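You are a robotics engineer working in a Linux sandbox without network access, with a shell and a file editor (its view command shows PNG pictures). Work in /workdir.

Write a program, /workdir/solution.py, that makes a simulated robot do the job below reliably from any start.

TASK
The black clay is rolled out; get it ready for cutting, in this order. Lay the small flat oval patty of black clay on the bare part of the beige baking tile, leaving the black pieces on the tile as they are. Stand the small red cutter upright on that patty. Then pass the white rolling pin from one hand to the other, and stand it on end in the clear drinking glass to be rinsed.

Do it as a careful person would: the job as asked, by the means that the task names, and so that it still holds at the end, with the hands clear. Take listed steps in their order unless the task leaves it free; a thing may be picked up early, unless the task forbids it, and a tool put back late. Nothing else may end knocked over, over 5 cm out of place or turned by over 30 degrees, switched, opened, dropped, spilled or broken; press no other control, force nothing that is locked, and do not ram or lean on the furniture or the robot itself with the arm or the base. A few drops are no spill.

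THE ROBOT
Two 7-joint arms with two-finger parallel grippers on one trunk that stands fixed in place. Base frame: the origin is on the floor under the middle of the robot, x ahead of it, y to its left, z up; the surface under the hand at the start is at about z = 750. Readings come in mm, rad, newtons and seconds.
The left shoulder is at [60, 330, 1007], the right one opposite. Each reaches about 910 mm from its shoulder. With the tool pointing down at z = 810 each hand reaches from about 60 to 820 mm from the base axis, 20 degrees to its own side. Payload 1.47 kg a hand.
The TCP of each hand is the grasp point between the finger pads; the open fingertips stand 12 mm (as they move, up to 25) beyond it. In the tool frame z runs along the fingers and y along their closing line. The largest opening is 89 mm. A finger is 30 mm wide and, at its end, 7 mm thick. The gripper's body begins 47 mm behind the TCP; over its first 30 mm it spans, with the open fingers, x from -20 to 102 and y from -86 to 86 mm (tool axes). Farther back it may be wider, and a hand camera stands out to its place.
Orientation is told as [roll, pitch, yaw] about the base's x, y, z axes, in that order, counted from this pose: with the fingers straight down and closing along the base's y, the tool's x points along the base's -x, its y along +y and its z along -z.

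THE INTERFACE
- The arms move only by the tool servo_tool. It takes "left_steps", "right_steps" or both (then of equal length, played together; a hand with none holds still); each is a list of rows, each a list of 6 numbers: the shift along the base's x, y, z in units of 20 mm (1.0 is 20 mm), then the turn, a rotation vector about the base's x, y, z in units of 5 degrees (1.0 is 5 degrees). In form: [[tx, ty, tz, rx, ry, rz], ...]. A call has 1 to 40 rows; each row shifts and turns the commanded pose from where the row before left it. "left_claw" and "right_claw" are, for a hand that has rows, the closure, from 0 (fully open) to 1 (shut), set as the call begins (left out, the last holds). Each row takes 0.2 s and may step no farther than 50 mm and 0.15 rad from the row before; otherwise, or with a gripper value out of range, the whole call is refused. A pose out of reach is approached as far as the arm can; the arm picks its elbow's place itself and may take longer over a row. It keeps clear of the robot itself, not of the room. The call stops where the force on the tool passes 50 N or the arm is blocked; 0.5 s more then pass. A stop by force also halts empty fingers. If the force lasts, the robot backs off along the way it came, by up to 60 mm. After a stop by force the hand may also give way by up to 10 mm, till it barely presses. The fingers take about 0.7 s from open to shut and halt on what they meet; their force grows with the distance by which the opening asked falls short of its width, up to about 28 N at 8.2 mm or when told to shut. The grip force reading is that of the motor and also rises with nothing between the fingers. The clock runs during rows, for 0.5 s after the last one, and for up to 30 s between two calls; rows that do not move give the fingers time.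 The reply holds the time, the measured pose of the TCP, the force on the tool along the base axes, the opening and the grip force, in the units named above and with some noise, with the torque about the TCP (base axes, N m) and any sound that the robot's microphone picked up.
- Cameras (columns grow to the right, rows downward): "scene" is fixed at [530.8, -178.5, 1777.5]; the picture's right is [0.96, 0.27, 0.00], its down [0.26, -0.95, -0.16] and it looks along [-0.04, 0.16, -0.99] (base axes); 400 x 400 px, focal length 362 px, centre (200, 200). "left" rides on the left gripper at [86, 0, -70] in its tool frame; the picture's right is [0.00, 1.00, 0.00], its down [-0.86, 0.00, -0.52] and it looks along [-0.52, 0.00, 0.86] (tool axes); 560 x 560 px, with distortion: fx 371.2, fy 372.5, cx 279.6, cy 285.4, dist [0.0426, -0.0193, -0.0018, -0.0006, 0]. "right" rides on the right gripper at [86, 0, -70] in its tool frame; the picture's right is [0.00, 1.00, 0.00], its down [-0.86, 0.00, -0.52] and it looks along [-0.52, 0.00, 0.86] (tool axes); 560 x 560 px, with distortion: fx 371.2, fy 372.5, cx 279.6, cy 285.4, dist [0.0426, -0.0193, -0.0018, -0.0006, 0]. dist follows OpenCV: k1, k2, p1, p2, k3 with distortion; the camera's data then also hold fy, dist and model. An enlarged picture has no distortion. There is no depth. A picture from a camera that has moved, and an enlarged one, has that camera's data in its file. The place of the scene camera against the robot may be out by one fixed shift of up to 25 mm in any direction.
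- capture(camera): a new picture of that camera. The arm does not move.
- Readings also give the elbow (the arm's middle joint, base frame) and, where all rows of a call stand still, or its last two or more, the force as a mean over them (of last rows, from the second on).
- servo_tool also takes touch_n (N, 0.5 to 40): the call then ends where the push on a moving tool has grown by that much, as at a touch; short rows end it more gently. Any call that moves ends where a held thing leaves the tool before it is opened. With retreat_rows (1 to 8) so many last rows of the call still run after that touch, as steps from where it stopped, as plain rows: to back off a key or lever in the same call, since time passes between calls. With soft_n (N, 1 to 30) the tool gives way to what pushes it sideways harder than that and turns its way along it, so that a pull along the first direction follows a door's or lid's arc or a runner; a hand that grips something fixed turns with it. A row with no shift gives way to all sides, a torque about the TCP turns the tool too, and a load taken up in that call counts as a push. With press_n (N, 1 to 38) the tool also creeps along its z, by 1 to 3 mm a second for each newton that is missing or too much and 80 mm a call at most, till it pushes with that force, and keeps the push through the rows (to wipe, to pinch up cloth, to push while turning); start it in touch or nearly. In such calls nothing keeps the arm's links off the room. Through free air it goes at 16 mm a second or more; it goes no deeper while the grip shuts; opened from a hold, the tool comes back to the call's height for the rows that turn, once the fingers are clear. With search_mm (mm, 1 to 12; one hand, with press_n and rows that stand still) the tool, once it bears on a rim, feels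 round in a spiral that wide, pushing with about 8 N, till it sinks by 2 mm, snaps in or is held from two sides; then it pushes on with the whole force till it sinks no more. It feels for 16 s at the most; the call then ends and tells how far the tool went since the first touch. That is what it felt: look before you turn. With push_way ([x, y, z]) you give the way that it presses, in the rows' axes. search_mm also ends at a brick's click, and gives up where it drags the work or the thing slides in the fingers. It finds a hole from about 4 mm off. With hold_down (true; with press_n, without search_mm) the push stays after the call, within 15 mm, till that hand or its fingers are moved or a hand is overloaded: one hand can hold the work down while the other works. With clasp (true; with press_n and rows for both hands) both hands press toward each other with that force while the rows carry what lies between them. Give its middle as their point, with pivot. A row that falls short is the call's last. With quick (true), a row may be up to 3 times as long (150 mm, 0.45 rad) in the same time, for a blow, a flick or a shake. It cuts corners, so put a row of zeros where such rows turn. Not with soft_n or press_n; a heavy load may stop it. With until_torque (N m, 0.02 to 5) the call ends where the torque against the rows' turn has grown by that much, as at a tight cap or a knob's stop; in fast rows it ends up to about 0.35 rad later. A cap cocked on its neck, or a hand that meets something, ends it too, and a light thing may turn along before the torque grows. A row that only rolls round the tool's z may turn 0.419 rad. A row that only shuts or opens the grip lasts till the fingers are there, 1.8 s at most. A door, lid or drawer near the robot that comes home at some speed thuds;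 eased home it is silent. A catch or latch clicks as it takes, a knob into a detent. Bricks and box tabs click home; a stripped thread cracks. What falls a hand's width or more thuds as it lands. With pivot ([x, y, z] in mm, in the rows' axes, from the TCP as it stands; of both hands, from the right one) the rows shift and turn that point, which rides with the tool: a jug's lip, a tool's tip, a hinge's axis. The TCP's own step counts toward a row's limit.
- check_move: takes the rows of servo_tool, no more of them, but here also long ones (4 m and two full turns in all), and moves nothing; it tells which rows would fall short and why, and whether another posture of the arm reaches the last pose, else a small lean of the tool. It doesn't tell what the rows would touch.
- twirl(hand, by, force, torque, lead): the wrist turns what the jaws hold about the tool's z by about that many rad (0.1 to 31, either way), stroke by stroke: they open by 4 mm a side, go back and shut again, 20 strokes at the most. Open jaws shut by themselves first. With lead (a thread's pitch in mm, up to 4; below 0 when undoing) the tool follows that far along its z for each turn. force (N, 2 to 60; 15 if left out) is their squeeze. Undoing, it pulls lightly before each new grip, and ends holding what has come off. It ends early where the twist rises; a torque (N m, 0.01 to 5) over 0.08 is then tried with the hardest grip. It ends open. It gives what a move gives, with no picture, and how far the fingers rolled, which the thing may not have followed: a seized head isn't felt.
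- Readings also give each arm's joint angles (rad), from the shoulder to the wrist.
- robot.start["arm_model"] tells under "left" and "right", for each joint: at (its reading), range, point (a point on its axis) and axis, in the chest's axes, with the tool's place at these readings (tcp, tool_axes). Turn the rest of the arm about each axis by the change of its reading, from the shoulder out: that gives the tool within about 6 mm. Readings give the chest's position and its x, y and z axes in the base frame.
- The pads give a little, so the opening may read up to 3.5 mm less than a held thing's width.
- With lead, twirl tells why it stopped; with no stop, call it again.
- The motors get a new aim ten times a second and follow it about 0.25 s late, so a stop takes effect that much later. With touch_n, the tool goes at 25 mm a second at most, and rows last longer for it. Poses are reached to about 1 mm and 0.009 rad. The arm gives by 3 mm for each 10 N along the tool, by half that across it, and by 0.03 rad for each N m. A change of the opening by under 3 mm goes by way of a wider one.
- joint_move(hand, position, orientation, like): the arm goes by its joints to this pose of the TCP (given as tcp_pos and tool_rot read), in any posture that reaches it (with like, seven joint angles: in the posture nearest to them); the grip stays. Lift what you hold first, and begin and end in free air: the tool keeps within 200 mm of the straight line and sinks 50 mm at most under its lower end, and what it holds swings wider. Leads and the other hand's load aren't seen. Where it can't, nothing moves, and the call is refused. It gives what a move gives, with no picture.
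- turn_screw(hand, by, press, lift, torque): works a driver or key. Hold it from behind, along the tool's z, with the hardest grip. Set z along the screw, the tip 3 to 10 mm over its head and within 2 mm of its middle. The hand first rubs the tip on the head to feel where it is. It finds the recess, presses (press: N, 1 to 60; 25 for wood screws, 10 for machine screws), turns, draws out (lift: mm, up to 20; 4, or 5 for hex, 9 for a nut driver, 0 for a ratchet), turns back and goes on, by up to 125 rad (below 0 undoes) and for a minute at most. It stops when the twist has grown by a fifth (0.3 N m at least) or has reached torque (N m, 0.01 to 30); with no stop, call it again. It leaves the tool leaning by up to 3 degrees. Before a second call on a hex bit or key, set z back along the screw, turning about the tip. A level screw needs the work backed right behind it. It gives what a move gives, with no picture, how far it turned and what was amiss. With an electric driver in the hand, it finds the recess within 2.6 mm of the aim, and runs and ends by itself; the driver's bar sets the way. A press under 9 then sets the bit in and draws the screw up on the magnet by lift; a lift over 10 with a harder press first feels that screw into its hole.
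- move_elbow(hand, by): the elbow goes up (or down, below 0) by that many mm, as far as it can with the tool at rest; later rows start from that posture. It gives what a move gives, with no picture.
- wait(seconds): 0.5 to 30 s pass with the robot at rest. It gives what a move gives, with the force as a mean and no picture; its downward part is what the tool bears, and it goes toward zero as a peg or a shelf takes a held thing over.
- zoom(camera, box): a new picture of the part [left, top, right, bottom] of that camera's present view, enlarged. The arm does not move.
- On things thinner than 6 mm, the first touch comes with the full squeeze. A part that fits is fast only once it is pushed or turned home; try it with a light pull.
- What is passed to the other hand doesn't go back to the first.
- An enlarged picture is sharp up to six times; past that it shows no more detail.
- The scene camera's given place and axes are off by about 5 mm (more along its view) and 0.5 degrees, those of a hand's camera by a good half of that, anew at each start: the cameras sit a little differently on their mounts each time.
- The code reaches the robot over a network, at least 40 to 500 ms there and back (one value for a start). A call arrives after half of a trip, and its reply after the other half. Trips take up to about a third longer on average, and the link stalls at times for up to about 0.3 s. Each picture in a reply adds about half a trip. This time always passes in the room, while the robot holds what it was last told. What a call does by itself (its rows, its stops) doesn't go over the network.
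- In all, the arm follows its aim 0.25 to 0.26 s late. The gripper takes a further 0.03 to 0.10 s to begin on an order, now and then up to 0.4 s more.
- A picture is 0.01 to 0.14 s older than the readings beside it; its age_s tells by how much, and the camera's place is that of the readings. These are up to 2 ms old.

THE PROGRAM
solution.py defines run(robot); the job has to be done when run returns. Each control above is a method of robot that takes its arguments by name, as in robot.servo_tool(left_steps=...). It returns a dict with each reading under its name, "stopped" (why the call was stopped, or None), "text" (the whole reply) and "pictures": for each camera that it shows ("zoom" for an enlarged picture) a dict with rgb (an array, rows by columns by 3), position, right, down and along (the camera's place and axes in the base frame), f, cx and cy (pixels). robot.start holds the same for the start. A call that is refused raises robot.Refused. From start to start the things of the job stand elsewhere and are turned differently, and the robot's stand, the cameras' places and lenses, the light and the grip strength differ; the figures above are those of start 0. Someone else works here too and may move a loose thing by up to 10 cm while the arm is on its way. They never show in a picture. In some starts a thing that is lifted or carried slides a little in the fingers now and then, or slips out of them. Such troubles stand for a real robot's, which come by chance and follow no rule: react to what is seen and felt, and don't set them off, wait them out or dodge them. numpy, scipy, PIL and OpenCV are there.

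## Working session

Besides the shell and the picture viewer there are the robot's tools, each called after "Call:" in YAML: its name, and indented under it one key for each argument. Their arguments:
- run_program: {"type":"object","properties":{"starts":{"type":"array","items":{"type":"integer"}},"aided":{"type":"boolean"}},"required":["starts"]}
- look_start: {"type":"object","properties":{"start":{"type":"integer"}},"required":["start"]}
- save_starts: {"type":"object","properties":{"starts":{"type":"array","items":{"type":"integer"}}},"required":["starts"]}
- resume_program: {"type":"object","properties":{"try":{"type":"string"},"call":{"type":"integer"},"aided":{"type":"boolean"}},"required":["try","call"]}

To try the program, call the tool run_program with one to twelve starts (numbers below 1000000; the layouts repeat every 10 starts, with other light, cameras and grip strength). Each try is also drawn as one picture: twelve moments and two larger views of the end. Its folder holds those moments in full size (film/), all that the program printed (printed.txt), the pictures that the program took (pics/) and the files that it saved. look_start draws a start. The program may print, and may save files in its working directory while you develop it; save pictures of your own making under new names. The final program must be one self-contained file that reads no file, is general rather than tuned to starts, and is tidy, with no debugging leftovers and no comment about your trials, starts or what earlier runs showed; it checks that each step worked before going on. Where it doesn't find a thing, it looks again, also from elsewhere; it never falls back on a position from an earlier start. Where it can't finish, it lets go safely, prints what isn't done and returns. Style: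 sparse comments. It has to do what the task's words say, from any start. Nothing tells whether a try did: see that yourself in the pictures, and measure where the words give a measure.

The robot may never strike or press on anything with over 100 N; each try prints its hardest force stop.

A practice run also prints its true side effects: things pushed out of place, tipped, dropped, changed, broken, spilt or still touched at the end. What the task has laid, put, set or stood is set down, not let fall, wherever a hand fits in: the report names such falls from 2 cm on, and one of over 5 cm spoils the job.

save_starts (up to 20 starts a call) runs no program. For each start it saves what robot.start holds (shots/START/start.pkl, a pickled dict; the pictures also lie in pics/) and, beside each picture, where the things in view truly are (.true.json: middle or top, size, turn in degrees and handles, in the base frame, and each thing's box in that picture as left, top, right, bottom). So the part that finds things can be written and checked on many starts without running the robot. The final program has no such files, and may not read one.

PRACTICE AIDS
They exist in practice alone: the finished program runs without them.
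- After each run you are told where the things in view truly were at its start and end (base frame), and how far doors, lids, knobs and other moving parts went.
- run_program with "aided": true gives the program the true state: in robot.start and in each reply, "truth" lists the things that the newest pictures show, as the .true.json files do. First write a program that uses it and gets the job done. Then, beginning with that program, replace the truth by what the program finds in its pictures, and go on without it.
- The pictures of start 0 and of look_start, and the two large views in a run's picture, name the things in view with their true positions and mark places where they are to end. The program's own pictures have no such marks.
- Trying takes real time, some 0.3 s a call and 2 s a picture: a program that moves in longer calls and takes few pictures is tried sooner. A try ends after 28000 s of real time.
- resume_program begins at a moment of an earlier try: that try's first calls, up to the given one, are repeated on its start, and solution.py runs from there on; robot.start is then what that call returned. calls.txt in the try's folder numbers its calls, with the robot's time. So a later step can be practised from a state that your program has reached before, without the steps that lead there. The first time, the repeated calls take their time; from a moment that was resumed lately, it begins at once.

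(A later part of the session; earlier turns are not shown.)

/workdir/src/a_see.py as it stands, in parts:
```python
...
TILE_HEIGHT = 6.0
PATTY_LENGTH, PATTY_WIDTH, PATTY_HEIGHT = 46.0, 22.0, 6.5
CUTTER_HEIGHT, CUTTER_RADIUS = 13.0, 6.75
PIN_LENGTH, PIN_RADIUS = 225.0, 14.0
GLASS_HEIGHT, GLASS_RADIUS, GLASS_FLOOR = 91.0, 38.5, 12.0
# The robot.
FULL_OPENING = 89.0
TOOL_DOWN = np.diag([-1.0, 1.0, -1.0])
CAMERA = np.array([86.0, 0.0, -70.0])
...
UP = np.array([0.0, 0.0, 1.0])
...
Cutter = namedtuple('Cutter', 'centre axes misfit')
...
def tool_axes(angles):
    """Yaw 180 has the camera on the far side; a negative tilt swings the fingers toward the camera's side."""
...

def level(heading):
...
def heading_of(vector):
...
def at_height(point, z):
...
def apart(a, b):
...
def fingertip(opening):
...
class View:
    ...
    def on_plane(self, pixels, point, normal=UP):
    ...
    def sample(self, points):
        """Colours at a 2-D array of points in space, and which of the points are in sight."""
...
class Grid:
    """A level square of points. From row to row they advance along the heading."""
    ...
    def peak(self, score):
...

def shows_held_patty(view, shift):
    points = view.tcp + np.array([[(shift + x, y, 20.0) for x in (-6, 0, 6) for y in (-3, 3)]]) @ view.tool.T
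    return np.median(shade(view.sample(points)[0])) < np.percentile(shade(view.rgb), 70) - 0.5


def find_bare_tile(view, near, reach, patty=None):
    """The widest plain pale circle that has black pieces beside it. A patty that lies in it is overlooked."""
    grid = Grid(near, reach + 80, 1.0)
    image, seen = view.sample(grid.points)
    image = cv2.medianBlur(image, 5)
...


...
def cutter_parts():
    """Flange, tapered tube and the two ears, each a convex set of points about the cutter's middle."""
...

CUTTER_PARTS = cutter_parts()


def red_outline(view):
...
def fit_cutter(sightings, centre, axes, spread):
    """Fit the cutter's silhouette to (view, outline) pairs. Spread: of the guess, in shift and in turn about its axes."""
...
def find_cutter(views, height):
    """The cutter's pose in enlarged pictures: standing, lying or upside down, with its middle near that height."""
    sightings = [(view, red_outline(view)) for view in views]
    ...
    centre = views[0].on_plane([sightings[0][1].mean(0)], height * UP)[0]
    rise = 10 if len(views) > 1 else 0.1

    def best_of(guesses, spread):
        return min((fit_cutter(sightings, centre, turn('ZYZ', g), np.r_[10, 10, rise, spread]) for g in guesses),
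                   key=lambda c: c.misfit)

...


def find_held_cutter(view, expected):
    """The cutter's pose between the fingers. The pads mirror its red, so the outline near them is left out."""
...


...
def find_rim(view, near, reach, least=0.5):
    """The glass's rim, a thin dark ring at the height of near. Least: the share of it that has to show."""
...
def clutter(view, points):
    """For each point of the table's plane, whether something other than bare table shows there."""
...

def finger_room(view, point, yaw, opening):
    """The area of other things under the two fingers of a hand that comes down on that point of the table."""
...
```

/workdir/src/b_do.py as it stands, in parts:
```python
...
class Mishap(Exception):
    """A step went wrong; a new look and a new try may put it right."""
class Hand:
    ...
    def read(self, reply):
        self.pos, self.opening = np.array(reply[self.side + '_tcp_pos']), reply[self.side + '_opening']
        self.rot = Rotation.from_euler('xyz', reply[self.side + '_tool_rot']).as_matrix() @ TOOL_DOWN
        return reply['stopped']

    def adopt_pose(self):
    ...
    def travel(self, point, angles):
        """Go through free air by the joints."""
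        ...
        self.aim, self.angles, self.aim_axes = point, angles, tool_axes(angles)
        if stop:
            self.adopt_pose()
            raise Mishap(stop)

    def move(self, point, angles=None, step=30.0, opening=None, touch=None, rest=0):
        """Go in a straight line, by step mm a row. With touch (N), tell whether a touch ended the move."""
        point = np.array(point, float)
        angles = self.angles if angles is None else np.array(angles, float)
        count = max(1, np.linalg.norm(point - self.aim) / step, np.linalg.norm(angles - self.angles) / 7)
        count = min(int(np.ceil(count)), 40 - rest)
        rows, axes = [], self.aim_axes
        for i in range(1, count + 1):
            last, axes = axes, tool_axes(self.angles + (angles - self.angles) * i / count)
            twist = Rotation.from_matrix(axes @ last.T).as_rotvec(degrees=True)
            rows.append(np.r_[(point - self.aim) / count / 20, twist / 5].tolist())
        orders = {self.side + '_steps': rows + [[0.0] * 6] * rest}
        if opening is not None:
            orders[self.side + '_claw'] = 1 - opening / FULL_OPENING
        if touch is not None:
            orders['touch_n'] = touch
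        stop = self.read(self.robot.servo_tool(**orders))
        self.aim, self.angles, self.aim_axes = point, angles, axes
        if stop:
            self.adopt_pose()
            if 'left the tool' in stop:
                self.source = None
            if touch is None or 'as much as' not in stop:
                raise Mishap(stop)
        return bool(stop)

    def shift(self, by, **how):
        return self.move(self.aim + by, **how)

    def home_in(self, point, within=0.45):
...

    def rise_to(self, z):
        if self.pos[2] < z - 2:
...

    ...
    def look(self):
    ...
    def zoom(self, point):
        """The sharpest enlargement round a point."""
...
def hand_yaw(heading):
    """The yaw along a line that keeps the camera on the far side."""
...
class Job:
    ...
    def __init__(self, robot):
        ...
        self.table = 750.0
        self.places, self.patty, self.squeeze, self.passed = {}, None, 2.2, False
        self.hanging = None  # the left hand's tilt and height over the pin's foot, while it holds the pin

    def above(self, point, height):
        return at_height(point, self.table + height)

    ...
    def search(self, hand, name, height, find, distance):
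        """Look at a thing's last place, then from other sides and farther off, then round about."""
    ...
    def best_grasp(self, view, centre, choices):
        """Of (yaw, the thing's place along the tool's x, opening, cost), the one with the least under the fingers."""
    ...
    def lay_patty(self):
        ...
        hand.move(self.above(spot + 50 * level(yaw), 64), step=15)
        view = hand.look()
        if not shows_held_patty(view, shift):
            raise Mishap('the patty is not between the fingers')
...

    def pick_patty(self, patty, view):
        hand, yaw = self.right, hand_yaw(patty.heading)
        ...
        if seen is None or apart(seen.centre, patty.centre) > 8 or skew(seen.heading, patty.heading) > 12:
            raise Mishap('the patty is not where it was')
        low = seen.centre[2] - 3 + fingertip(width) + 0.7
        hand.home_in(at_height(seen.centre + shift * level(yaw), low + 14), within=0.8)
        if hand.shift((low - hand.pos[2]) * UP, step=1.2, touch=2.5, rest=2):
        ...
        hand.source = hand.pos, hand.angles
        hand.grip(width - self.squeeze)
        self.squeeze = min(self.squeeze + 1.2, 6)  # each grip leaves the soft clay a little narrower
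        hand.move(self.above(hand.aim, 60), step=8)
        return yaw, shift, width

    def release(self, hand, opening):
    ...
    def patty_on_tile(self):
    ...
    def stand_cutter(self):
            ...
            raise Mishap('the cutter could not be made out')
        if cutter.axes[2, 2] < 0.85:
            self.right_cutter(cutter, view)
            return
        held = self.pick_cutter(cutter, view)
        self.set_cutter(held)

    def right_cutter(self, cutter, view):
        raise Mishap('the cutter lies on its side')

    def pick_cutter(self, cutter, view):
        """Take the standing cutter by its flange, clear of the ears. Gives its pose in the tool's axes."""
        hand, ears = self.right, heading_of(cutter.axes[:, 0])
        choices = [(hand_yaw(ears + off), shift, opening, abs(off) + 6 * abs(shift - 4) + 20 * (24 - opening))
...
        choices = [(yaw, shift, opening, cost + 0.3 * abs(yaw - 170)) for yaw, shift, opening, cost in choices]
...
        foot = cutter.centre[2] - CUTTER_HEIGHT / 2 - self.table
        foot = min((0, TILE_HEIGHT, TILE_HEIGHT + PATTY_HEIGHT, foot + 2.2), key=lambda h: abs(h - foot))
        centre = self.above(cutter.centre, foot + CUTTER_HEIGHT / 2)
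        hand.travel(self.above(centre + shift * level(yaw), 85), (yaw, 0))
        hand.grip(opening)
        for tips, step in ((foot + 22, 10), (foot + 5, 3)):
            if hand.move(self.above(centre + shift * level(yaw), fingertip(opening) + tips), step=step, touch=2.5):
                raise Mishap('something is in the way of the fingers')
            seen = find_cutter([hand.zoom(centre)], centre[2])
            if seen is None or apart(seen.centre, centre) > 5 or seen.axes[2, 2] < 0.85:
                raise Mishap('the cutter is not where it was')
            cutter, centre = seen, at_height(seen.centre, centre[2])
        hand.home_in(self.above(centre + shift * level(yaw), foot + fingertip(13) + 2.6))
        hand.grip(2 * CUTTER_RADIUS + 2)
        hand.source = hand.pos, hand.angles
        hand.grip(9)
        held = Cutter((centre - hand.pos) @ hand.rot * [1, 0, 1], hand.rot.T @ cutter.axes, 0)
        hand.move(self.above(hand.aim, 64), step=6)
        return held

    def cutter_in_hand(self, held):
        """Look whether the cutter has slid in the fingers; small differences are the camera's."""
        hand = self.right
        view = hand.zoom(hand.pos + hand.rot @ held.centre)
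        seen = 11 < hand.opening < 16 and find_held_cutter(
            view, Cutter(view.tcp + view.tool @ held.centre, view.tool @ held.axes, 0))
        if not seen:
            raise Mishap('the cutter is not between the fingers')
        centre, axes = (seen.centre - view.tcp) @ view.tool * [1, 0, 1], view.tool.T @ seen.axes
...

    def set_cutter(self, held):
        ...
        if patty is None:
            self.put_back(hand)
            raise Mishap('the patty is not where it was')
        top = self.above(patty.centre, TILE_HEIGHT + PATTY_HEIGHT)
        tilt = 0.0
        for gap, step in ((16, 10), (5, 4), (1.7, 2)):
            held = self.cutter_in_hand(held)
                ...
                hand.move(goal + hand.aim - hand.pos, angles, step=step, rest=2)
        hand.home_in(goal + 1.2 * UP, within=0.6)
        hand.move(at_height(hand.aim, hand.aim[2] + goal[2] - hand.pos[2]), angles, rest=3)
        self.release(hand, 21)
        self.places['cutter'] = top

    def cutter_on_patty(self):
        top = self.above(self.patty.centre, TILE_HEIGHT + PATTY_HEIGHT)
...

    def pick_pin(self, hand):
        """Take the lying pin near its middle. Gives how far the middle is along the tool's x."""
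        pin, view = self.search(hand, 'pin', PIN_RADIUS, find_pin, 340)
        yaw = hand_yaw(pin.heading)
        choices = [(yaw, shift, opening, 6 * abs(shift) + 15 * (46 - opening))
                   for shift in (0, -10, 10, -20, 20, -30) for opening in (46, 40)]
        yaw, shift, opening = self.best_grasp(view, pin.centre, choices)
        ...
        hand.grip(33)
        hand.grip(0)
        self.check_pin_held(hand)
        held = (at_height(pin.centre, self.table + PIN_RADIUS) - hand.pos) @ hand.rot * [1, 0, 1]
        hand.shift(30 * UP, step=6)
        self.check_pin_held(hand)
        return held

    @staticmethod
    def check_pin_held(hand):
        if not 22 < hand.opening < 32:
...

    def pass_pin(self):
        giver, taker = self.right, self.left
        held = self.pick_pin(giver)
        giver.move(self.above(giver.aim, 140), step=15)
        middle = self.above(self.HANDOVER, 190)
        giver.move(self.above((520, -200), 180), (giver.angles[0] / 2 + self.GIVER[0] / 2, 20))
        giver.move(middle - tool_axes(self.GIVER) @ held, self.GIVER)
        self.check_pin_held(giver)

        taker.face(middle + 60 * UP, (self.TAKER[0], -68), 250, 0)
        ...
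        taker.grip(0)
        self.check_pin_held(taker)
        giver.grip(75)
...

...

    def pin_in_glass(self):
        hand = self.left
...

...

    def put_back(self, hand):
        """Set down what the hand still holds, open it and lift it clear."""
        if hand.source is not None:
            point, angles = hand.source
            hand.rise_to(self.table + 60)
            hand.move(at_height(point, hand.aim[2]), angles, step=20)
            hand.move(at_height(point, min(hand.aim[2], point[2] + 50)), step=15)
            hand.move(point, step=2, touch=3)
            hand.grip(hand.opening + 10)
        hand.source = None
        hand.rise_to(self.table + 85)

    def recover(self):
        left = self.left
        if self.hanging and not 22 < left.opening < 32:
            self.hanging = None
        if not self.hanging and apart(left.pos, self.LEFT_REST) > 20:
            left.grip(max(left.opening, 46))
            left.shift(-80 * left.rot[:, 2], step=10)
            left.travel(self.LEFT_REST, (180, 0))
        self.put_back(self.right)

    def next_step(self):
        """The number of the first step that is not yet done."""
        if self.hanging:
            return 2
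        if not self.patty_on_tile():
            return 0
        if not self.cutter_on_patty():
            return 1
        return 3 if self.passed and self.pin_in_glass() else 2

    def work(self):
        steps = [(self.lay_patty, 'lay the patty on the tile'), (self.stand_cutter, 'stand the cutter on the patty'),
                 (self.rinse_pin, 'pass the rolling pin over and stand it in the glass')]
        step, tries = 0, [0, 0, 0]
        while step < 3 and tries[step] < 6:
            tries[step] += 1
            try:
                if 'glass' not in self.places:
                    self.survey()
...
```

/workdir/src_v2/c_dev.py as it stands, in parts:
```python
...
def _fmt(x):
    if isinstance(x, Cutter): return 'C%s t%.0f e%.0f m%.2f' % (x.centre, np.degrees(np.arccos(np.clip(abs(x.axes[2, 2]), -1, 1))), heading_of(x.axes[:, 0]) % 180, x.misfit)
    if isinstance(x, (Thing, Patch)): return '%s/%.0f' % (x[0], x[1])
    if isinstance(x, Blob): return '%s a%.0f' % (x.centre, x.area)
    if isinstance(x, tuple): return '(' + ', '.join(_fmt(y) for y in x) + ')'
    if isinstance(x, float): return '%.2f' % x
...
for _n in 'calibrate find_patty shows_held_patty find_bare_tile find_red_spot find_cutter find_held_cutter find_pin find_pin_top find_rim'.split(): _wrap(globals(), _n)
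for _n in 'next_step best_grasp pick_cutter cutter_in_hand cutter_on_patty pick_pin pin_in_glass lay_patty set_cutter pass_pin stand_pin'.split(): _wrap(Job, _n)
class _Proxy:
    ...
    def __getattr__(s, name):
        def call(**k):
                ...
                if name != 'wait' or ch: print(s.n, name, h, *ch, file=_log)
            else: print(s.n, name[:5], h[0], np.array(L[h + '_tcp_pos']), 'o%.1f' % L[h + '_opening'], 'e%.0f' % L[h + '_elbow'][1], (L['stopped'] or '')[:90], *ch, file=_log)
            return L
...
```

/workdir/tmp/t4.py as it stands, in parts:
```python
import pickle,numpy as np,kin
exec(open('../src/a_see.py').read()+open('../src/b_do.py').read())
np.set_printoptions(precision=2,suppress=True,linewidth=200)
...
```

View /workdir/tmp/a.png

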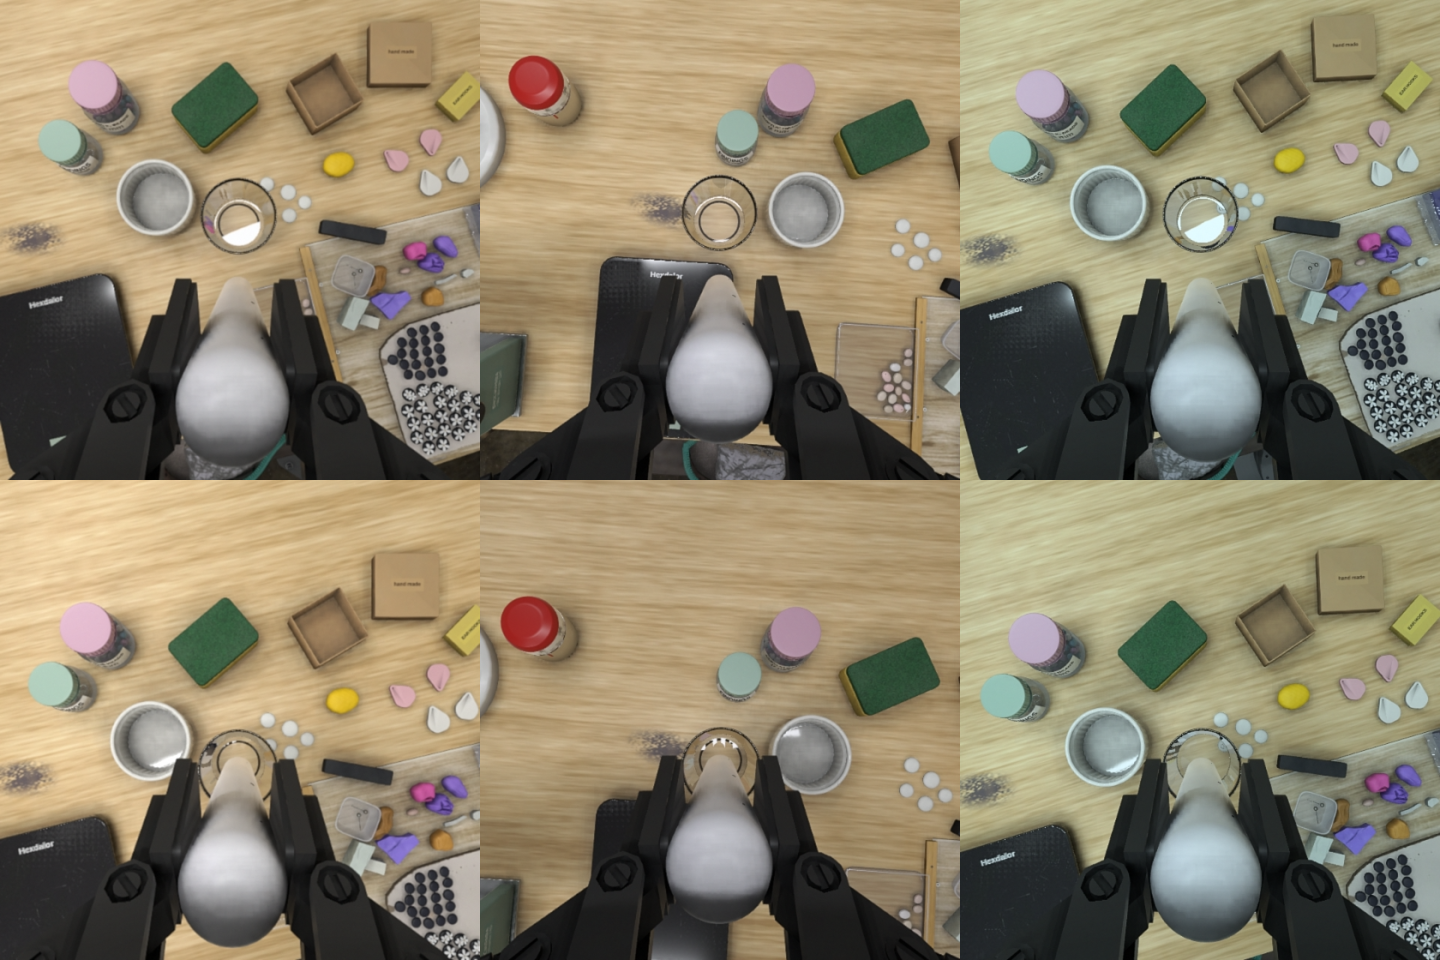

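```bash
cd /workdir; python3 - <<'E'
def rep(s,old,new):
    assert s.count(old)==1,(s.count(old),old)
    return s.replace(old,new)
def between(s,a,b,new):
    i=s.index(a); j=s.index(b,i) if b else len(s)
    return s[:i]+new+s[j:]
a=open('src/a_see.py').read()
a=between(a,"def shows_held_patty","def find_bare_tile","")
a=rep(a,'''    rise = 10 if len(views) > 1 else 0.1

''','''
''')
a=rep(a,"np.r_[10, 10, rise, spread]","np.r_[10, 10, 10, spread]")
a=rep(a,'''"""The cutter's pose in enlarged pictures: standing''','''"""The cutter's pose in enlarged pictures from two sides: standing''')
a=rep(a,"def find_held_cutter(",'''def follow_cutter(view, known):
    """The cutter's pose in one enlarged picture, if it is still much as it was."""
    outline = red_outline(view)
    if outline is None:
        return None
    centre = view.on_plane([outline.mean(0)], known.centre)[0]
    seen = fit_cutter([(view, outline)], centre, known.axes, np.array([10, 10, 0.1, 3, 3, 10]))
    same = apart(seen.centre, known.centre) < 5 and seen.axes[:, 2] @ known.axes[:, 2] > 0.95
    return seen if same and seen.misfit < 0.38 else None


def find_held_cutter(''')
a=rep(a,"CUTTER_PARTS = cutter_parts()\n","CUTTER_PARTS = cutter_parts()\nCUTTER_POINTS = np.vstack(CUTTER_PARTS)\n")
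a=rep(a,"def finger_room(",'''def find_free_spot(view, near, radius):
    """The nearest place with that much bare table round it, or else the freest."""
    grid = Grid(at_height(near, view.table), 220, 2.0)
    taken = ndimage.binary_opening(clutter(view, grid.points), np.ones((2, 2))) | ~view.sample(grid.points)[1]
    room = grid.step * ndimage.distance_transform_edt(np.pad(~taken, 1))[1:-1, 1:-1]
    return grid.peak(np.minimum(room, radius) - 0.05 * np.linalg.norm(grid.points - grid.centre, axis=-1))[0]


def finger_room(''')
open('src/a_see.py','w').write(a)

b=open('src/b_do.py').read()
b=rep(b,'''        self.rot = Rotation.from_euler('xyz', reply[self.side + '_tool_rot']).as_matrix() @ TOOL_DOWN
''','''        self.rot = Rotation.from_euler('xyz', reply[self.side + '_tool_rot']).as_matrix() @ TOOL_DOWN
        self.holds = reply[self.side + '_gripper_force'] > 0.8 and self.opening > 5
''')
b=between(b,"        if stop:\n            self.adopt_pose()\n            if 'left the tool'","    def rise_to",'''        if stop:
            self.adopt_pose()
            expected = (touch is not None and 'as much as' in stop) or (opening is not None and 'left the tool' in stop)
            if not expected:
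                raise Mishap(stop)
        return bool(stop)

    def shift(self, by, **how):
        return self.move(self.aim + by, **how)

    def home_in(self, point):
        """Take out what a move has left over."""
        for gain in (1, 0.6, 0.6, 0.5):
            self.shift(gain * (point - self.pos), step=4, rest=3)
            if np.linalg.norm(point - self.pos) < 0.65:
                break

    def grip(self, opening):
        self.move(self.aim, opening=opening, rest=2)

    def pinch(self, width):
        """Close in small steps till the fingers bear on something: soft clay flows under a firmer grip."""
        for opening in width - np.arange(0, 9, 0.8):
            held = self.holds
            self.grip(opening)
            if held and self.holds:
                break

    def check_hold(self, name):
        if not self.holds:
            raise Mishap(f'the {name} is not between the fingers')

''')
b=between(b,"        self.places, self.patty, self.squeeze","    def above(",'''        self.places, self.patty = {}, None
        self.done = set()  # what the hands have carried out; the cameras confirm it
        self.hanging = None  # while the left hand holds the pin upright: its tilt, and the pin's foot in its axes

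''')
b=between(b,"        view = hand.look()\n        if not shows_held_patty","    def pick_patty",'''        if find_bare_tile(hand.look(), spot, 8) is None:
            raise Mishap('the tile is not where it was')
        hand.move(self.above(spot + shift * level(yaw), 45), step=12)
        hand.shift((spot[2] + fingertip(width) + 0.9 - hand.pos[2]) * UP, step=1.2, touch=2.5, rest=2)
        hand.check_hold('patty')
        self.release(hand, width + 8)
        self.places['patty'] = spot
        self.done.add('patty')

''')
b=rep(b,"low + 14), within=0.8)","low + 14))")
b=between(b,"        hand.grip(width - self.squeeze)","        return yaw, shift, width",'''        self.done -= {'patty', 'cutter'}
        hand.pinch(width + 0.3)
        hand.move(self.above(hand.aim, 60), step=8)
        hand.check_hold('patty')
''')
b=between(b,"        if cutter.axes[2, 2] < 0.85:\n            self.right_cutter","    def cutter_in_hand",'''        if cutter.axes[2, 2] < 0.85:
            self.turn_cutter(cutter, view)
            return
        ears = heading_of(cutter.axes[:, 0])
        choices = [(hand_yaw(ears + off), shift, opening,
                    abs(off) + 6 * abs(shift - 4) + 20 * (24 - opening) + 0.3 * abs(hand_yaw(ears + off) - 170))
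                   for off in (0, -10, 10, -20, 20, -28, 28) for shift in (8, 4, -1, -6) for opening in (24, 20)]
        yaw, shift, opening = self.best_grasp(view, cutter.centre, choices)
        self.set_cutter(self.pick_cutter(cutter, (yaw, 0), shift, opening, 2.6))

    def pick_cutter(self, cutter, angles, shift, opening, gap):
        """Grip it with its flange at shift along the tool's x and the fingertips a gap over its ground.

        Gives its pose in the tool's axes.
        """
        hand, axes = self.right, tool_axes(angles)
        depth = -(CUTTER_POINTS @ cutter.axes[2]).min()
        ground = cutter.centre[2] - depth - self.table
        ground = min((0, TILE_HEIGHT, TILE_HEIGHT + PATTY_HEIGHT, ground + 2.2), key=lambda h: abs(h - ground))
        cutter = cutter._replace(centre=self.above(cutter.centre, ground + depth))
        height = self.table + ground + gap + np.abs(axes[2]) @ [FINGER_WIDTH / 2, 0, fingertip(13)]

        def grasp():
            point = cutter.centre + (CUTTER_HEIGHT / 2 - 1) * cutter.axes[:, 2] - shift * axes[:, 0]
            return point + axes[:, 2] * (height - point[2]) / axes[2, 2]

        hand.travel(self.above(grasp(), 90), angles)
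        hand.grip(opening)
        if hand.move(grasp() + 18 * UP, step=10, touch=2.5):
            raise Mishap('something is in the way of the fingers')
        cutter = follow_cutter(hand.zoom(cutter.centre), cutter)
        if cutter is None:
            raise Mishap('the cutter is not where it was')
        hand.shift(grasp() + 14 * UP - hand.pos)
        if hand.shift((height + 1.5 - hand.pos[2]) * UP, step=2, touch=2.5):
            raise Mishap('something is in the way of the fingers')
        hand.home_in(grasp())
        hand.grip(2 * CUTTER_RADIUS + 3)
        hand.source = hand.pos, hand.angles
        self.done.discard('cutter')
        hand.grip(8.5)
        held = Cutter((cutter.centre - hand.pos) @ hand.rot * [1, 0, 1], hand.rot.T @ cutter.axes, 0)
        hand.move(self.above(hand.aim, 60), step=6)
        hand.check_hold('cutter')
        return held

    def turn_cutter(self, cutter, view):
        """Tip a fallen cutter past its balance on a free spot: from its side it comes to stand, from its head to lie."""
        hand, angles = self.right, (180, -56)
        spot = find_free_spot(view, cutter.centre, 30)
        lying = cutter.axes[2, 2] > -0.6
        yaw = heading_of(-cutter.axes[:, 2]) % 360 if lying else hand_yaw(heading_of(cutter.axes[:, 0]))
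        held = self.pick_cutter(cutter, (yaw, 10), -7, 24, 0.8)
        points = (held.centre + CUTTER_POINTS @ held.axes.T) @ tool_axes(angles).T
        goal = spot - points[np.argmin(points[:, 2])]
        hand.move(self.above(spot, 70), (angles[0], 0), step=15)
        hand.travel(goal + 45 * UP, angles)
        hand.move(goal + 8 * UP, step=8)
        hand.shift((goal[2] - 1.5 - hand.pos[2]) * UP, step=0.8, touch=1.5)
        self.release(hand, 30)
        self.places['cutter'] = spot

''')
b=rep(b,"seen = 11 < hand.opening < 16 and find_held_cutter(\n            view, Cutter(view.tcp + view.tool @ held.centre, view.tool @ held.axes, 0))\n        if not seen:\n            raise Mishap('the cutter is not between the fingers')",
"hand.check_hold('cutter')\n        seen = find_held_cutter(view, Cutter(view.tcp + view.tool @ held.centre, view.tool @ held.axes, 0))\n        if seen is None:\n            raise Mishap('the cutter sits askew in the fingers')")
b=rep(b,"            self.put_back(hand)\n            raise Mishap('the patty is not where it was')","            raise Mishap('the patty is not where it was')")
b=rep(b,"        tilt = 0.0\n        for gap","        for gap")
b=rep(b,"goal + 1.2 * UP, within=0.6)","goal + 1.2 * UP)")
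b=rep(b,"        self.places['cutter'] = top\n","        self.places['cutter'] = top\n        self.done.add('cutter')\n")
b=rep(b,"    def pick_pin(self, hand):\n        \"\"\"Take the lying pin near its middle. Gives how far the middle is along the tool's x.\"\"\"","    def pick_pin(self, hand, shifts):\n        \"\"\"Take the lying pin with its middle at one of these shifts along the tool's x. Gives that middle in the tool's axes.\"\"\"")
b=rep(b,'''6 * abs(shift) + 15 * (46 - opening))
                   for shift in (0, -10, 10, -20, 20, -30) for opening in (46, 40)]''','''6 * abs(shift - shifts[0]) + 15 * (46 - opening))
                   for shift in shifts for opening in (46, 40)]''')
b=rep(b,"        hand.grip(0)\n        self.check_pin_held(hand)\n        held","        hand.grip(0)\n        held")
b=between(b,"        hand.shift(30 * UP, step=6)","    def pass_pin",'''        hand.shift(30 * UP, step=6)
        hand.check_hold('rolling pin')
        hand.move(self.above(hand.aim, 140), step=15)
        return held

''')
b=rep(b,'''        held = self.pick_pin(giver)
        giver.move(self.above(giver.aim, 140), step=15)
''','''        held = self.pick_pin(giver, (0, -10, 10, -20, 20, -30))
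''')
b=rep(b,"        self.check_pin_held(giver)\n","        giver.check_hold('rolling pin')\n")
b=between(b,"        self.check_pin_held(taker)","    def pin_in_glass",'''        taker.check_hold('rolling pin')
        self.hanging = self.TAKER[1], (top.centre - PIN_LENGTH * top.axis - taker.pos) @ taker.rot * [1, 0, 1]
        self.done.add('pass')
        giver.source = None
        giver.grip(75)
        giver.shift(-90 * giver.rot[:, 2], step=15)
        giver.move(self.above((500, -170), 230), (90, 45))

    def retake_pin(self):
        """A pin that was lost after the pass stays with the left hand, which turns it upright by itself."""
        hand = self.left
        self.search(hand, 'glass', GLASS_HEIGHT, find_rim, 300)
        foot = self.pick_pin(hand, (-35, -25, -45)) - [PIN_LENGTH / 2, 0, 0]
        hand.move(self.above(hand.aim, 270), step=20)
        hand.travel(self.above((600, 200), 290), (180 + hand.bearing((600, 200, 0)), -90))
        self.hanging, hand.source = (-90, foot), None

    def carry_pin(self, foot, bearing, **how):
        """Bring the foot of the upright pin to a point."""
        angles = 180 + bearing, self.hanging[0]
        return self.left.move(foot - tool_axes(angles) @ self.hanging[1], angles, **how)

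    def pin_foot(self):
        return self.left.pos + self.left.rot @ self.hanging[1]

    def lower_pin(self, floor, bearing):
        """Feel for the floor with the pin's foot, let go and draw back."""
        hand = self.left
        touched = self.carry_pin(floor + 20 * UP, bearing, step=5, touch=2.5)
        touched = touched or self.carry_pin(floor - 20 * UP, bearing, step=1.5, touch=2)
        if not touched or self.pin_foot()[2] > floor[2] + 35:
            raise Mishap('the foot of the rolling pin does not meet the floor')
        hand.grip(34)
        hand.grip(70)
        self.hanging, self.places['pin'] = None, floor
        hand.shift(-90 * hand.rot[:, 2], step=10)

    def stand_pin(self):
        hand, glass = self.left, self.above(self.places['glass'], GLASS_HEIGHT)
        bearing, clear = hand.bearing(glass), GLASS_HEIGHT + 32
        sees_down = self.hanging[0] > -50
        hand.shift((self.table + clear - self.pin_foot()[2]) * UP, step=12)
        self.carry_pin(self.above(glass - 75 * level(bearing), clear), bearing, step=20)
        if sees_down:
            rim = find_rim(hand.look(), glass, 130) or self.search(hand, 'glass', GLASS_HEIGHT, find_rim, 390)[0]
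            glass = self.places['glass'] = rim.centre
        hand.check_hold('rolling pin')
        self.carry_pin(self.above(glass, clear - 12), bearing, step=15)
        if self.carry_pin(glass - 10 * UP, bearing, step=3, touch=2):
            raise Mishap('the rolling pin meets the rim of the glass')
        if sees_down:
            rim = find_rim(hand.look(), glass, 16, least=0.22)
            if rim is None or apart(rim.centre, glass) > 9:
                raise Mishap('the glass is not where it was')
        self.lower_pin(self.above(glass, GLASS_FLOOR), bearing)

    def rinse_pin(self):
        if 'pass' not in self.done:
            self.pass_pin()
        elif self.hanging is None:
            self.retake_pin()
        self.stand_pin()

''')
b=between(b,"    def put_back(self",None,'''    def put_back(self, hand):
        """Set down what the hand still holds where it came from, and lift the hand clear."""
        if hand.source is not None and hand.holds:
            point, angles = hand.source
            hand.rise_to(self.table + 60)
            hand.move(at_height(point, hand.aim[2]), angles, step=20)
            hand.move(at_height(point, min(hand.aim[2], point[2] + 50)), step=15)
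            hand.move(point, step=2, touch=3)
            hand.grip(hand.opening + 10)
        hand.source = None
        hand.rise_to(self.table + 85)

    def recover(self):
        """Get both hands free and apart, except that the left one keeps a pin that it holds upright."""
        left = self.left
        if self.hanging and not left.holds:
            self.hanging, self.places['pin'] = None, left.pos
        if not self.hanging and apart(left.pos, self.LEFT_REST) > 20:
            self.put_back(left)
            left.grip(max(left.opening, 46))
            left.shift(-80 * left.rot[:, 2], step=10)
            left.travel(self.LEFT_REST, (180, 0))
        self.put_back(self.right)

    def park_pin(self):
        """Stand the pin on a free part of the table."""
        hand = self.left
        hand.shift((self.table + GLASS_HEIGHT + 32 - self.pin_foot()[2]) * UP, step=12)
        spot = find_free_spot(hand.look(), self.pin_foot(), 60)
        self.carry_pin(self.above(spot, GLASS_HEIGHT + 32), hand.bearing(spot), step=20)
        self.lower_pin(spot, hand.bearing(spot))

    def next_step(self):
        """The number of the first step that is not seen to be done."""
        if 'glass' not in self.places:
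            return 0
        if self.hanging:
            return 3
        if not ('patty' in self.done and self.patty_on_tile()):
            return 1
        if not ('cutter' in self.done and self.cutter_on_patty()):
            return 2
        return 4 if 'pass' in self.done and self.pin_in_glass() else 3

    def guarded(self, action, *arguments):
        try:
            action(*arguments)
        except (Mishap, self.robot.Refused) as trouble:
            print('Trouble:', trouble)
            return False
        return True

    def work(self):
        steps = [(self.survey, 'look over the table'), (self.lay_patty, 'lay the patty on the tile'),
                 (self.stand_cutter, 'stand the cutter on the patty'),
                 (self.rinse_pin, 'pass the rolling pin over and stand it in the glass')]
        tries = [3, 7, 9, 6, 0]
        step = 0

        def advance():
            nonlocal step
            step = self.next_step()

        while tries[step]:
            tries[step] -= 1
            if not self.guarded(steps[step][0]):
                self.guarded(self.recover)
            self.guarded(advance)
        if self.hanging:
            self.guarded(self.park_pin)
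        self.guarded(self.left.travel, self.LEFT_REST, (180, 0))
        self.guarded(self.right.travel, self.RIGHT_REST, (180, 0))
        print('Not done: ' + '; '.join(words for _, words in steps[step:]) if steps[step:] else 'Done.')


def run(robot):
    Job(robot).work()
''')
open('src/b_do.py','w').write(b)
a=open('src/a_see.py').read()
a=rep(a,"FULL_OPENING = 89.0\n","FULL_OPENING, FINGER_WIDTH = 89.0, 30.0\n")
open('src/a_see.py','w').write(a)
c=open('src/c_dev.py').read()
c=rep(c,"shows_held_patty","follow_cutter find_free_spot")
c=rep(c,"next_step best_grasp","next_step turn_cutter retake_pin best_grasp")
c=rep(c,"'e%.0f' % L[h + '_elbow'][1]","'f%.1f' % L[h + '_gripper_force'], 'e%.0f' % L[h + '_elbow'][1]")
c=rep(c,"    if isinstance(x, tuple): return","    if isinstance(x, Top): return '%s lean%.0f %.2f' % (x[0], np.degrees(np.arccos(min(x[1][2], 1))), x[2])\n    if isinstance(x, tuple): return")
c=rep(c,"abs(x.axes[2, 2]), -1, 1)))","x.axes[2, 2], -1, 1)))")
open('src/c_dev.py','w').write(c)
E
cat > src/f1.py <<'E'

# fault injection: chosen by the left hand's start opening parity is not used; a plan per start comes from PLAN
def drop(hand, tilt=None, height=None, at=None, yaw=None):
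    yaw = hand.angles[0] if yaw is None else yaw
    p = hand.aim if at is None else at
    hand.move(at_height(p, hand.aim[2]), (yaw, 0), step=15)
    hand.move(at_height(p, height or hand.aim[2]), (yaw, tilt or 0), step=15)
    hand.grip(hand.opening + 8); hand.move(hand.aim, rest=4)
    print('  # injected drop', file=_log)
    raise Mishap('injected drop')
_count = {}
def once(name, n=1):
    _count[name] = _count.get(name, 0) + 1
    return _count[name] <= n
_pp = Job.pick_patty
def pick_patty(s, *a):
    r = _pp(s, *a)
    if once('patty'): drop(s.right, at=s.places['tile'] + [10, -18, 0], yaw=230)
    return r
Job.pick_patty = pick_patty
_sc = Job.set_cutter
def set_cutter(s, held):
    if once('cutter'): drop(s.right, tilt=-50, height=785, at=s.right.aim + [-45, 10, 0], yaw=130 + 100 * (s.places['glass'][1] > 200))
    return _sc(s, held)
Job.set_cutter = set_cutter
E
sh tmp/build.sh f1.py
```

```text
1178 solution.py
```

Call:
run_program:
  starts: [34,37]
  aided: true

```text
start 34: the program ran to its end; ended at 444 s after 273 calls; force stops 0; side effects: cutter red tipped; picture: runs/021_start34/film.png
truly, at the start (base frame, mm): black clay patty middle [396.0, -207.0, 753.0]; baking tile top [437.0, -95.0, 756.0], turned -90.0 degrees; red dot cutter middle [524.0, -193.0, 756.0], turned -90.0 degrees; rolling pin middle [475.0, -324.0, 764.0], turned -2.0 degrees; rinse glass middle [670.0, 180.0, 796.0], turned -90.0 degrees; oval steel scraper middle [395.0, -251.0, 752.0], turned 8.0 degrees; yellow dot cutter middle [531.0, -216.0, 756.0], turned -105.0 degrees; daisy charm middle [371.0, -79.0, 758.0], turned -90.0 degrees; daisy charm middle [391.0, 27.0, 758.0], turned -90.0 degrees; daisy charm middle [374.0, 24.0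, 758.0], turned -90.0 degrees; two-flower charm middle [382.0, -64.0, 758.0], turned -150.0 degrees; daisy charm middle [356.0, 24.0, 758.0], turned -90.0 degrees; two-flower charm middle [409.0, 21.0, 758.0], turned -160.0 degrees; daisy charm middle [392.0, 10.0, 758.0], turned -90.0 degrees; daisy charm middle [364.0, -62.0, 758.0], turned -90.0 degrees; daisy charm middle [375.0, 6.0, 758.0], turned -90.0 degrees
truly, at the end (base frame, mm): black clay patty middle [439.0, -101.0, 759.0]; baking tile top [437.0, -95.0, 756.0], turned -90.0 degrees; red dot cutter middle [486.0, -184.0, 757.0], turned -16.0 degrees; rolling pin middle [475.0, -324.0, 764.0], turned -2.0 degrees; rinse glass middle [670.0, 180.0, 796.0], turned -90.0 degrees; yellow dot cutter middle [531.0, -216.0, 756.0], turned -105.0 degrees; dark purple clay offcut middle [586.0, -153.0, 775.0]; oval steel scraper middle [395.0, -251.0, 752.0], turned 8.0 degrees; lilac clay crumb middle [578.0, -260.0, 751.0], turned -90.0 degrees; wrapped purple clay block middle [592.0, -161.0, 760.0], turned -86.0 degrees; white clay offcut middle [540.0, -92.0, 754.0]; daisy charm middle [371.0, -79.0, 758.0], turned -90.0 degrees; resin brush middle [645.0, -270.0, 755.0], turned 88.0 degrees; orange ring cutter middle [562.0, -386.0, 755.0], turned -90.0 degrees; ball stylus middle [520.0, -403.0, 755.0], turned 41.0 degrees; baking tile middle [414.0, -61.0, 753.0], turned -90.0 degrees
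truly, parts that move: clay scale tare button slides from 0 (shut) to 2 (open) mm: -0 at the start, -0 to -0 on the way, -0 at the end; UV lamp start key slides from 0 (shut) to 2 (open) mm: -0 at the start, -0 to -0 on the way, -0 at the end
Trouble: injected drop
Trouble: injected drop
Trouble: something is in the way of the fingers
Trouble: something is in the way of the fingers
Trouble: something is in the way of the fingers
Trouble: something is in the way of the fingers
Trouble: something is in the way of the fingers
Trouble: something is in the way of the fingers
Trouble: something is in the way of the fingers
Trouble: something is in the way of the fingers
Not done: stand the cutter on the patty; pass the rolling pin over and stand it in the glass

start 37: the program ran to its end; ended at 615 s after 427 calls; force stops 0; side effects: none; picture: runs/021_start37/film.png
truly, at the start (base frame, mm): black clay patty middle [496.0, -257.0, 753.0]; baking tile top [537.0, -145.0, 756.0], turned -90.0 degrees; red dot cutter middle [624.0, -243.0, 756.0], turned -90.0 degrees; rolling pin middle [580.0, -320.0, 764.0], turned -90.0 degrees; rinse glass middle [808.0, 326.0, 796.0], turned -10.0 degrees; daisy charm middle [456.0, -25.0, 758.0], turned -90.0 degrees; daisy charm middle [441.0, -37.0, 758.0], turned -90.0 degrees; daisy charm middle [474.0, -26.0, 758.0], turned -90.0 degrees; daisy charm middle [457.0, -44.0, 758.0], turned -90.0 degrees; daisy charm middle [491.0, -23.0, 758.0], turned -90.0 degrees; daisy charm middle [442.0, -55.0, 758.0], turned -90.0 degrees; daisy charm middle [475.0, -44.0, 758.0], turned -90.0 degrees; daisy charm middle [458.0, -61.0, 758.0], turned -90.0 degrees; daisy charm middle [492.0, -40.0, 758.0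], turned -90.0 degrees; two-flower charm middle [509.0, -29.0, 758.0], turned -160.0 degrees; daisy charm middle [475.0, -61.0, 758.0], turned -90.0 degrees
truly, at the end (base frame, mm): black clay patty middle [541.0, -146.0, 760.0]; baking tile top [537.0, -141.0, 756.0], turned -89.0 degrees; red dot cutter middle [626.0, -246.0, 756.0], turned -88.0 degrees; rolling pin middle [585.0, -316.0, 764.0], turned -90.0 degrees; rinse glass middle [808.0, 326.0, 796.0], turned -10.0 degrees; oval steel scraper middle [495.0, -301.0, 752.0], turned 8.0 degrees; daisy charm middle [470.0, -126.0, 758.0], turned -89.0 degrees; two-flower charm middle [482.0, -111.0, 758.0], turned -149.0 degrees; daisy charm middle [464.0, -109.0, 758.0], turned -89.0 degrees; two-flower charm middle [489.0, -95.0, 758.0], turned -59.0 degrees; daisy charm middle [471.0, -92.0, 758.0], turned -89.0 degrees; daisy charm middle [454.0, -91.0, 758.0], turned -89.0 degrees; baking tile middle [513.0, -108.0, 753.0], turned -89.0 degrees; daisy charm middle [483.0, -77.0, 758.0], turned -89.0 degrees; daisy charm middle [466.0, -76.0, 758.0], turned -89.0 degrees; two-flower charm middle [500.0, -78.0, 758.0], turned -99.0 degrees
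truly, parts that move: clay scale tare button slides from 0 (shut) to 2 (open) mm: -0 at the start, -0 to -0 on the way, -0 at the end
Trouble: injected drop
Trouble: the patty is not between the fingers
Trouble: stopped in row 6 (right hand): the arm was blocked (forearm on something outside); the commanded pose is now the measured one
Trouble: the patty is not where it was
Trouble: the patty is not where it was
Trouble: the patty is not where it was
Trouble: the patty is not where it was
Trouble: the patty is not where it was
Trouble: the patty is not where it was
Trouble: the patty is not where it was
Trouble: the patty is not where it was
Not done: stand the cutter on the patty; pass the rolling pin over and stand it in the glass
```

```bash
cd /workdir/runs; grep -n "injected drop$" 021_start34/log.txt; awk 'NR>=56 && NR<=66' 021_start34/log.txt | cut -c1-130; echo ...; n=$(grep -n "# injected drop" 021_start34/log.txt | tail -1 | cut -d: -f1); sed -n "$((n-2)),$((n+32))p" 021_start34/log.txt | grep -v "capture\|zoom right$" | cut -c1-175; echo ======; sed -n '64,165p' 021_start37/log.txt | grep -v "capture\|zoom right$" | cut -c1-175
```

```text
71:  # injected drop
135:  # injected drop
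37 joint r [ 395.8 -206.7  845.2] o88.8 f0.0 e-312 
38 servo r [ 395.8 -206.7  845.2] o30.7 f0.1 e-312 
39 servo r [ 395.6 -206.1  804.4] o30.7 f0.0 e-310 
41 capture right
  * find_patty [ 395.4 -207.5  753.2]/-171
42 servo r [ 394.9 -207.8  790.2] o30.7 f0.1 e-314 
43 servo r [ 395.4 -208.   776.5] o30.7 f0.0 e-311 
44 servo r [ 395.5 -208.   775.5] o23.2 f0.1 e-315  patty[ 396 -208  753] tNone
45 servo r [ 395.5 -208.   775.7] o20.8 f2.3 e-315 
46 servo r [ 395.5 -208.   775.7] o20.8 f1.6 e-315 
47 servo r [ 396.1 -208.5  809. ] o20.8 f2.9 e-311  patty[ 396 -209  786] tNone
...
106 servo r [ 479.3 -179.5  784.9] o20.1 f0.0 e-246  cutter[ 486 -184  757] t70
107 servo r [ 479.3 -179.4  784.9] o20.1 f0.1 e-246 
  # injected drop
108 servo r [ 478.  -179.6  836.1] o20.1 f0.0 e-267 
109 joint r [ 426.8 -100.5  935.6] o20.1 f0.0 e-302 
  * find_patty [ 438.7 -100.8  759.2]/55
  * find_bare_tile [439.8 -99.6 756.2]/53
  * next_step 2
112 joint r [ 508.3 -192.4  929.5] o20.1 f0.0 e-316 
  * find_red_spot [ 486.9 -184.4  759.2] a187
115 joint r [ 490.9 -180.9  848.2] o20.1 f0.0 e-316 
118 joint r [ 490.5 -188.1  848.2] o20.1 f0.1 e-309 
  * find_cutter C[ 486.  -184.1  757.4] t68 e14 m0.18
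  * find_free_spot [ 520.  -178.1  750.2]
121 joint r [ 478.  -170.9  840.3] o20.1 f0.1 e-311 
122 servo r [ 478.5 -170.7  840.8] o23.9 f0.0 e-311 
123 servo r [ 478.6 -170.3  796.9] o23.9 f0.1 e-312 
  * follow_cutter C[ 486.3 -184.5  756.9] t68 e15 m0.28
126 servo r [ 478.8 -170.6  792.6] o23.9 f0.1 e-306 
127 servo r [ 478.5 -170.3  783.2] o23.9 f0.1 e-307 stopped in row 7 (right hand): the force on the tool changed by as much as was asked; the 
  ! pick_cutter Mishap('something is in the way of the fingers')
  ! turn_cutter Mishap('something is in the way of the fingers')
128 servo r [ 478.3 -171.3  835.2] o23.9 f0.1 e-311 
129 joint r [ 427.1 -100.7  935.9] o23.9 f0.0 e-301 
  * find_patty [ 438.8 -100.9  759.2]/55
  * find_bare_tile [439.8 -99.6 756.2]/53
  * next_step 2
132 joint r [ 471.9 -184.4  928.3] o23.9 f0.1 e-309 
======
45 servo r [ 495.7 -256.7  776.7] o22.8 f0.1 e-320 
46 servo r [ 495.7 -256.8  776.8] o21.7 f0.0 e-320 stopped in row 3 (right hand): the held thing left the tool; the commanded pose is now the
47 servo r [ 495.6 -256.8  776.7] o20.8 f0.0 e-320 
48 servo r [ 495.6 -256.9  776.7] o19.4 f0.0 e-320 
49 servo r [ 495.6 -256.9  776.7] o19.4 f0.1 e-320 
50 servo r [ 495.6 -256.8  776.7] o18.3 f1.5 e-320 
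51 servo r [ 495.6 -256.8  776.7] o18.3 f1.4 e-320 
52 servo r [ 494.9 -256.7  810.4] o18.3 f1.3 e-320  patty[ 495 -257  787] tNone
53 servo r [ 550.2 -166.3  811.3] o18.3 f1.6 e-307  patty[ 550 -166  788] tNone
54 servo r [ 550.  -166.8  811.2] o18.3 f1.6 e-307  patty[ 550 -167  788] tNone
55 servo r [ 550.  -166.8  811.2] o26.4 f0.1 e-307  patty[ 555 -170  759] tNone
56 servo r [ 550.  -166.8  811.2] o26.4 f0.2 e-307 
  # injected drop
  ! lay_patty Mishap('injected drop')
57 servo r [ 550.2 -167.1  835. ] o26.4 f0.1 e-305 
  * next_step 1
58 joint r [ 481.3 -257.1  923. ] o26.4 f0.0 e-321 
  * find_patty [ 554.9 -170.3  759.7]/78
61 joint r [ 533.1 -148.1  955.7] o26.4 f0.2 e-309 
  * find_bare_tile [ 540.1 -149.5  756.7]/53
  * best_grasp (258.19, 0, 31)
64 joint r [ 554.9 -169.9  846.1] o26.4 f0.0 e-315 
65 servo r [ 554.8 -169.9  846. ] o30.4 f0.1 e-315 
66 servo r [ 554.6 -170.4  810.9] o30.4 f0.0 e-315 
  * find_patty [ 554.9 -169.5  759.7]/78
69 servo r [ 555.3 -169.6  796.5] o30.4 f0.0 e-316 
70 servo r [ 555.1 -168.8  781.9] o30.4 f0.1 e-311 
71 servo r [ 555.1 -168.8  782. ] o22.4 f0.1 e-311 
72 servo r [ 555.1 -168.8  781.9] o22.2 f0.0 e-311 
73 servo r [ 555.1 -168.8  782. ] o21.0 f0.1 e-311 
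74 servo r [ 555.1 -168.8  782. ] o19.7 f0.1 e-311 
75 servo r [ 555.1 -168.8  782. ] o19.7 f0.0 e-311 
76 servo r [ 555.1 -168.8  781.9] o18.7 f1.3 e-311 
77 servo r [ 555.1 -168.8  782.2] o17.8 f1.3 e-311 stopped in row 3 (right hand): the held thing left the tool; the commanded pose is now the patty[ 555 -168  759] tNone
78 servo r [ 554.9 -169.1  809.9] o17.6 f0.8 e-315  patty[ 555 -169  787] tNone
  ! lay_patty Mishap('the patty is not between the fingers')
79 servo r [ 554.1 -168.4  834.4] o17.6 f0.3 e-315  patty[ 554 -168  811] tNone
  * next_step 1
80 joint r [ 539.8 -169.9  922.8] o17.6 f0.0 e-311  patty[ 528 -187  760] tNone
  * find_patty [ 528.5 -187.2  759.7]/-157
83 joint r [ 533.2 -149.5  955.6] o17.6 f0.0 e-308 
  * find_bare_tile [ 540.1 -149.5  756.7]/53
  * best_grasp (203.37, 6, 31)
86 joint r [ 528.4 -187.5  845.8] o17.6 f0.0 e-315 
87 servo r [ 528.5 -187.5  846. ] o30.6 f0.0 e-315 
88 servo r [ 522.6 -189.4  811.2] o30.6 f0.1 e-313 
  * find_patty [ 527.9 -187.1  759.7]/-157
91 servo r [ 523.  -189.1  796.5] o30.6 f0.1 e-312 
92 servo r [ 521.6 -189.2  796.8] o30.6 f0.0 e-311 
93 servo r [ 521.6 -189.2  796.7] o30.6 f0.2 e-311 
94 servo r [ 522.7 -190.3  796.5] o30.6 f0.2 e-311 
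95 servo r [ 522.9 -190.3  782. ] o30.6 f0.1 e-312 
96 servo r [ 522.9 -190.3  782.1] o23.1 f0.1 e-312 
97 servo r [ 522.9 -190.3  782.1] o21.4 f0.1 e-312 
98 servo r [ 522.9 -190.3  782.1] o21.1 f0.1 e-312 
99 servo r [ 522.9 -190.3  782.1] o21.1 f0.2 e-312 
100 servo r [ 522.9 -190.3  782.1] o19.2 f0.0 e-312 
101 servo r [ 522.9 -190.3  782.1] o19.2 f0.0 e-312 
102 servo r [ 522.9 -190.3  782.1] o18.1 f0.1 e-312  patty[ 528 -188  760] tNone
103 servo r [ 522.9 -190.3  782.1] o16.6 f0.0 e-312 
104 servo r [ 522.9 -190.3  782.1] o16.2 f0.4 e-312 
105 servo r [ 522.9 -190.3  782.2] o15.2 f2.0 e-312 stopped in row 3 (right hand): the held thing left the tool; the commanded pose is now the patty[ 529 -188  760] tNone
106 servo r [ 522.9 -190.3  782.3] o14.6 f1.6 e-312 
107 servo r [ 523.4 -190.4  810.7] o14.6 f1.4 e-314  patty[ 529 -188  789] tNone
108 servo r [ 494.  -169.6  813.9] o14.6 f1.4 e-312  patty[ 500 -167  792] tNone
  * find_bare_tile [ 546.1 -144.5  756.7]/35
111 servo r [ 534.8 -151.7  794.7] o14.6 f1.4 e-300  patty[ 541 -150  773] tNone
112 servo r [ 535.3 -151.8  782.9] o14.6 f1.4 e-301  patty[ 541 -149  761] tNone
113 servo r [ 535.3 -151.8  783. ] o29.7 f0.1 e-301  patty[ 541 -149  760] tNone
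114 servo r [ 534.9 -152.1  803.1] o29.7 f0.0 e-300 
115 servo r [ 534.5 -151.7  834.4] o29.7 f0.0 e-306 
116 servo r [ 534.6 -151.6  834.6] o88.7 f0.0 e-306 
  * lay_patty None
117 joint r [ 528.  -149.7  936.7] o88.7 f0.1 e-310 
  * find_patty [ 541.2 -149.3  759.7]/179
  * find_bare_tile [ 540.1 -149.5  756.7]/52
  * next_step 2
120 joint r [ 609.1 -242.   929. ] o88.7 f0.1 e-322 
  * find_red_spot [ 623.4 -242.9  759.7] a201
123 joint r [ 626.7 -238.7  848.7] o88.7 f0.0 e-324 
126 joint r [ 626.3 -246.2  849. ] o88.7 f0.1 e-315 
  * find_cutter C[ 623.7 -242.7  756.4] t2 e71 m0.16
  * best_grasp (90.79, 4, 24)
129 joint r [ 623.5 -238.1  840.8] o88.7 f0.1 e-314 
130 servo r [ 623.5 -238.2  840.8] o23.8 f0.0 e-314 
131 servo r [ 623.6 -238.2  796.8] o23.8 f0.2 e-315 
  * follow_cutter C[ 624.3 -243.5  757.3] t1 e72 m0.07
134 servo r [ 624.3 -239.3  791.9] o23.8 f0.1 e-319 
135 servo r [ 624.3 -240.8  780.1] o23.8 f0.0 e-315 
136 servo r [ 624.  -238.3  779. ] o23.8 f0.1 e-315 
```

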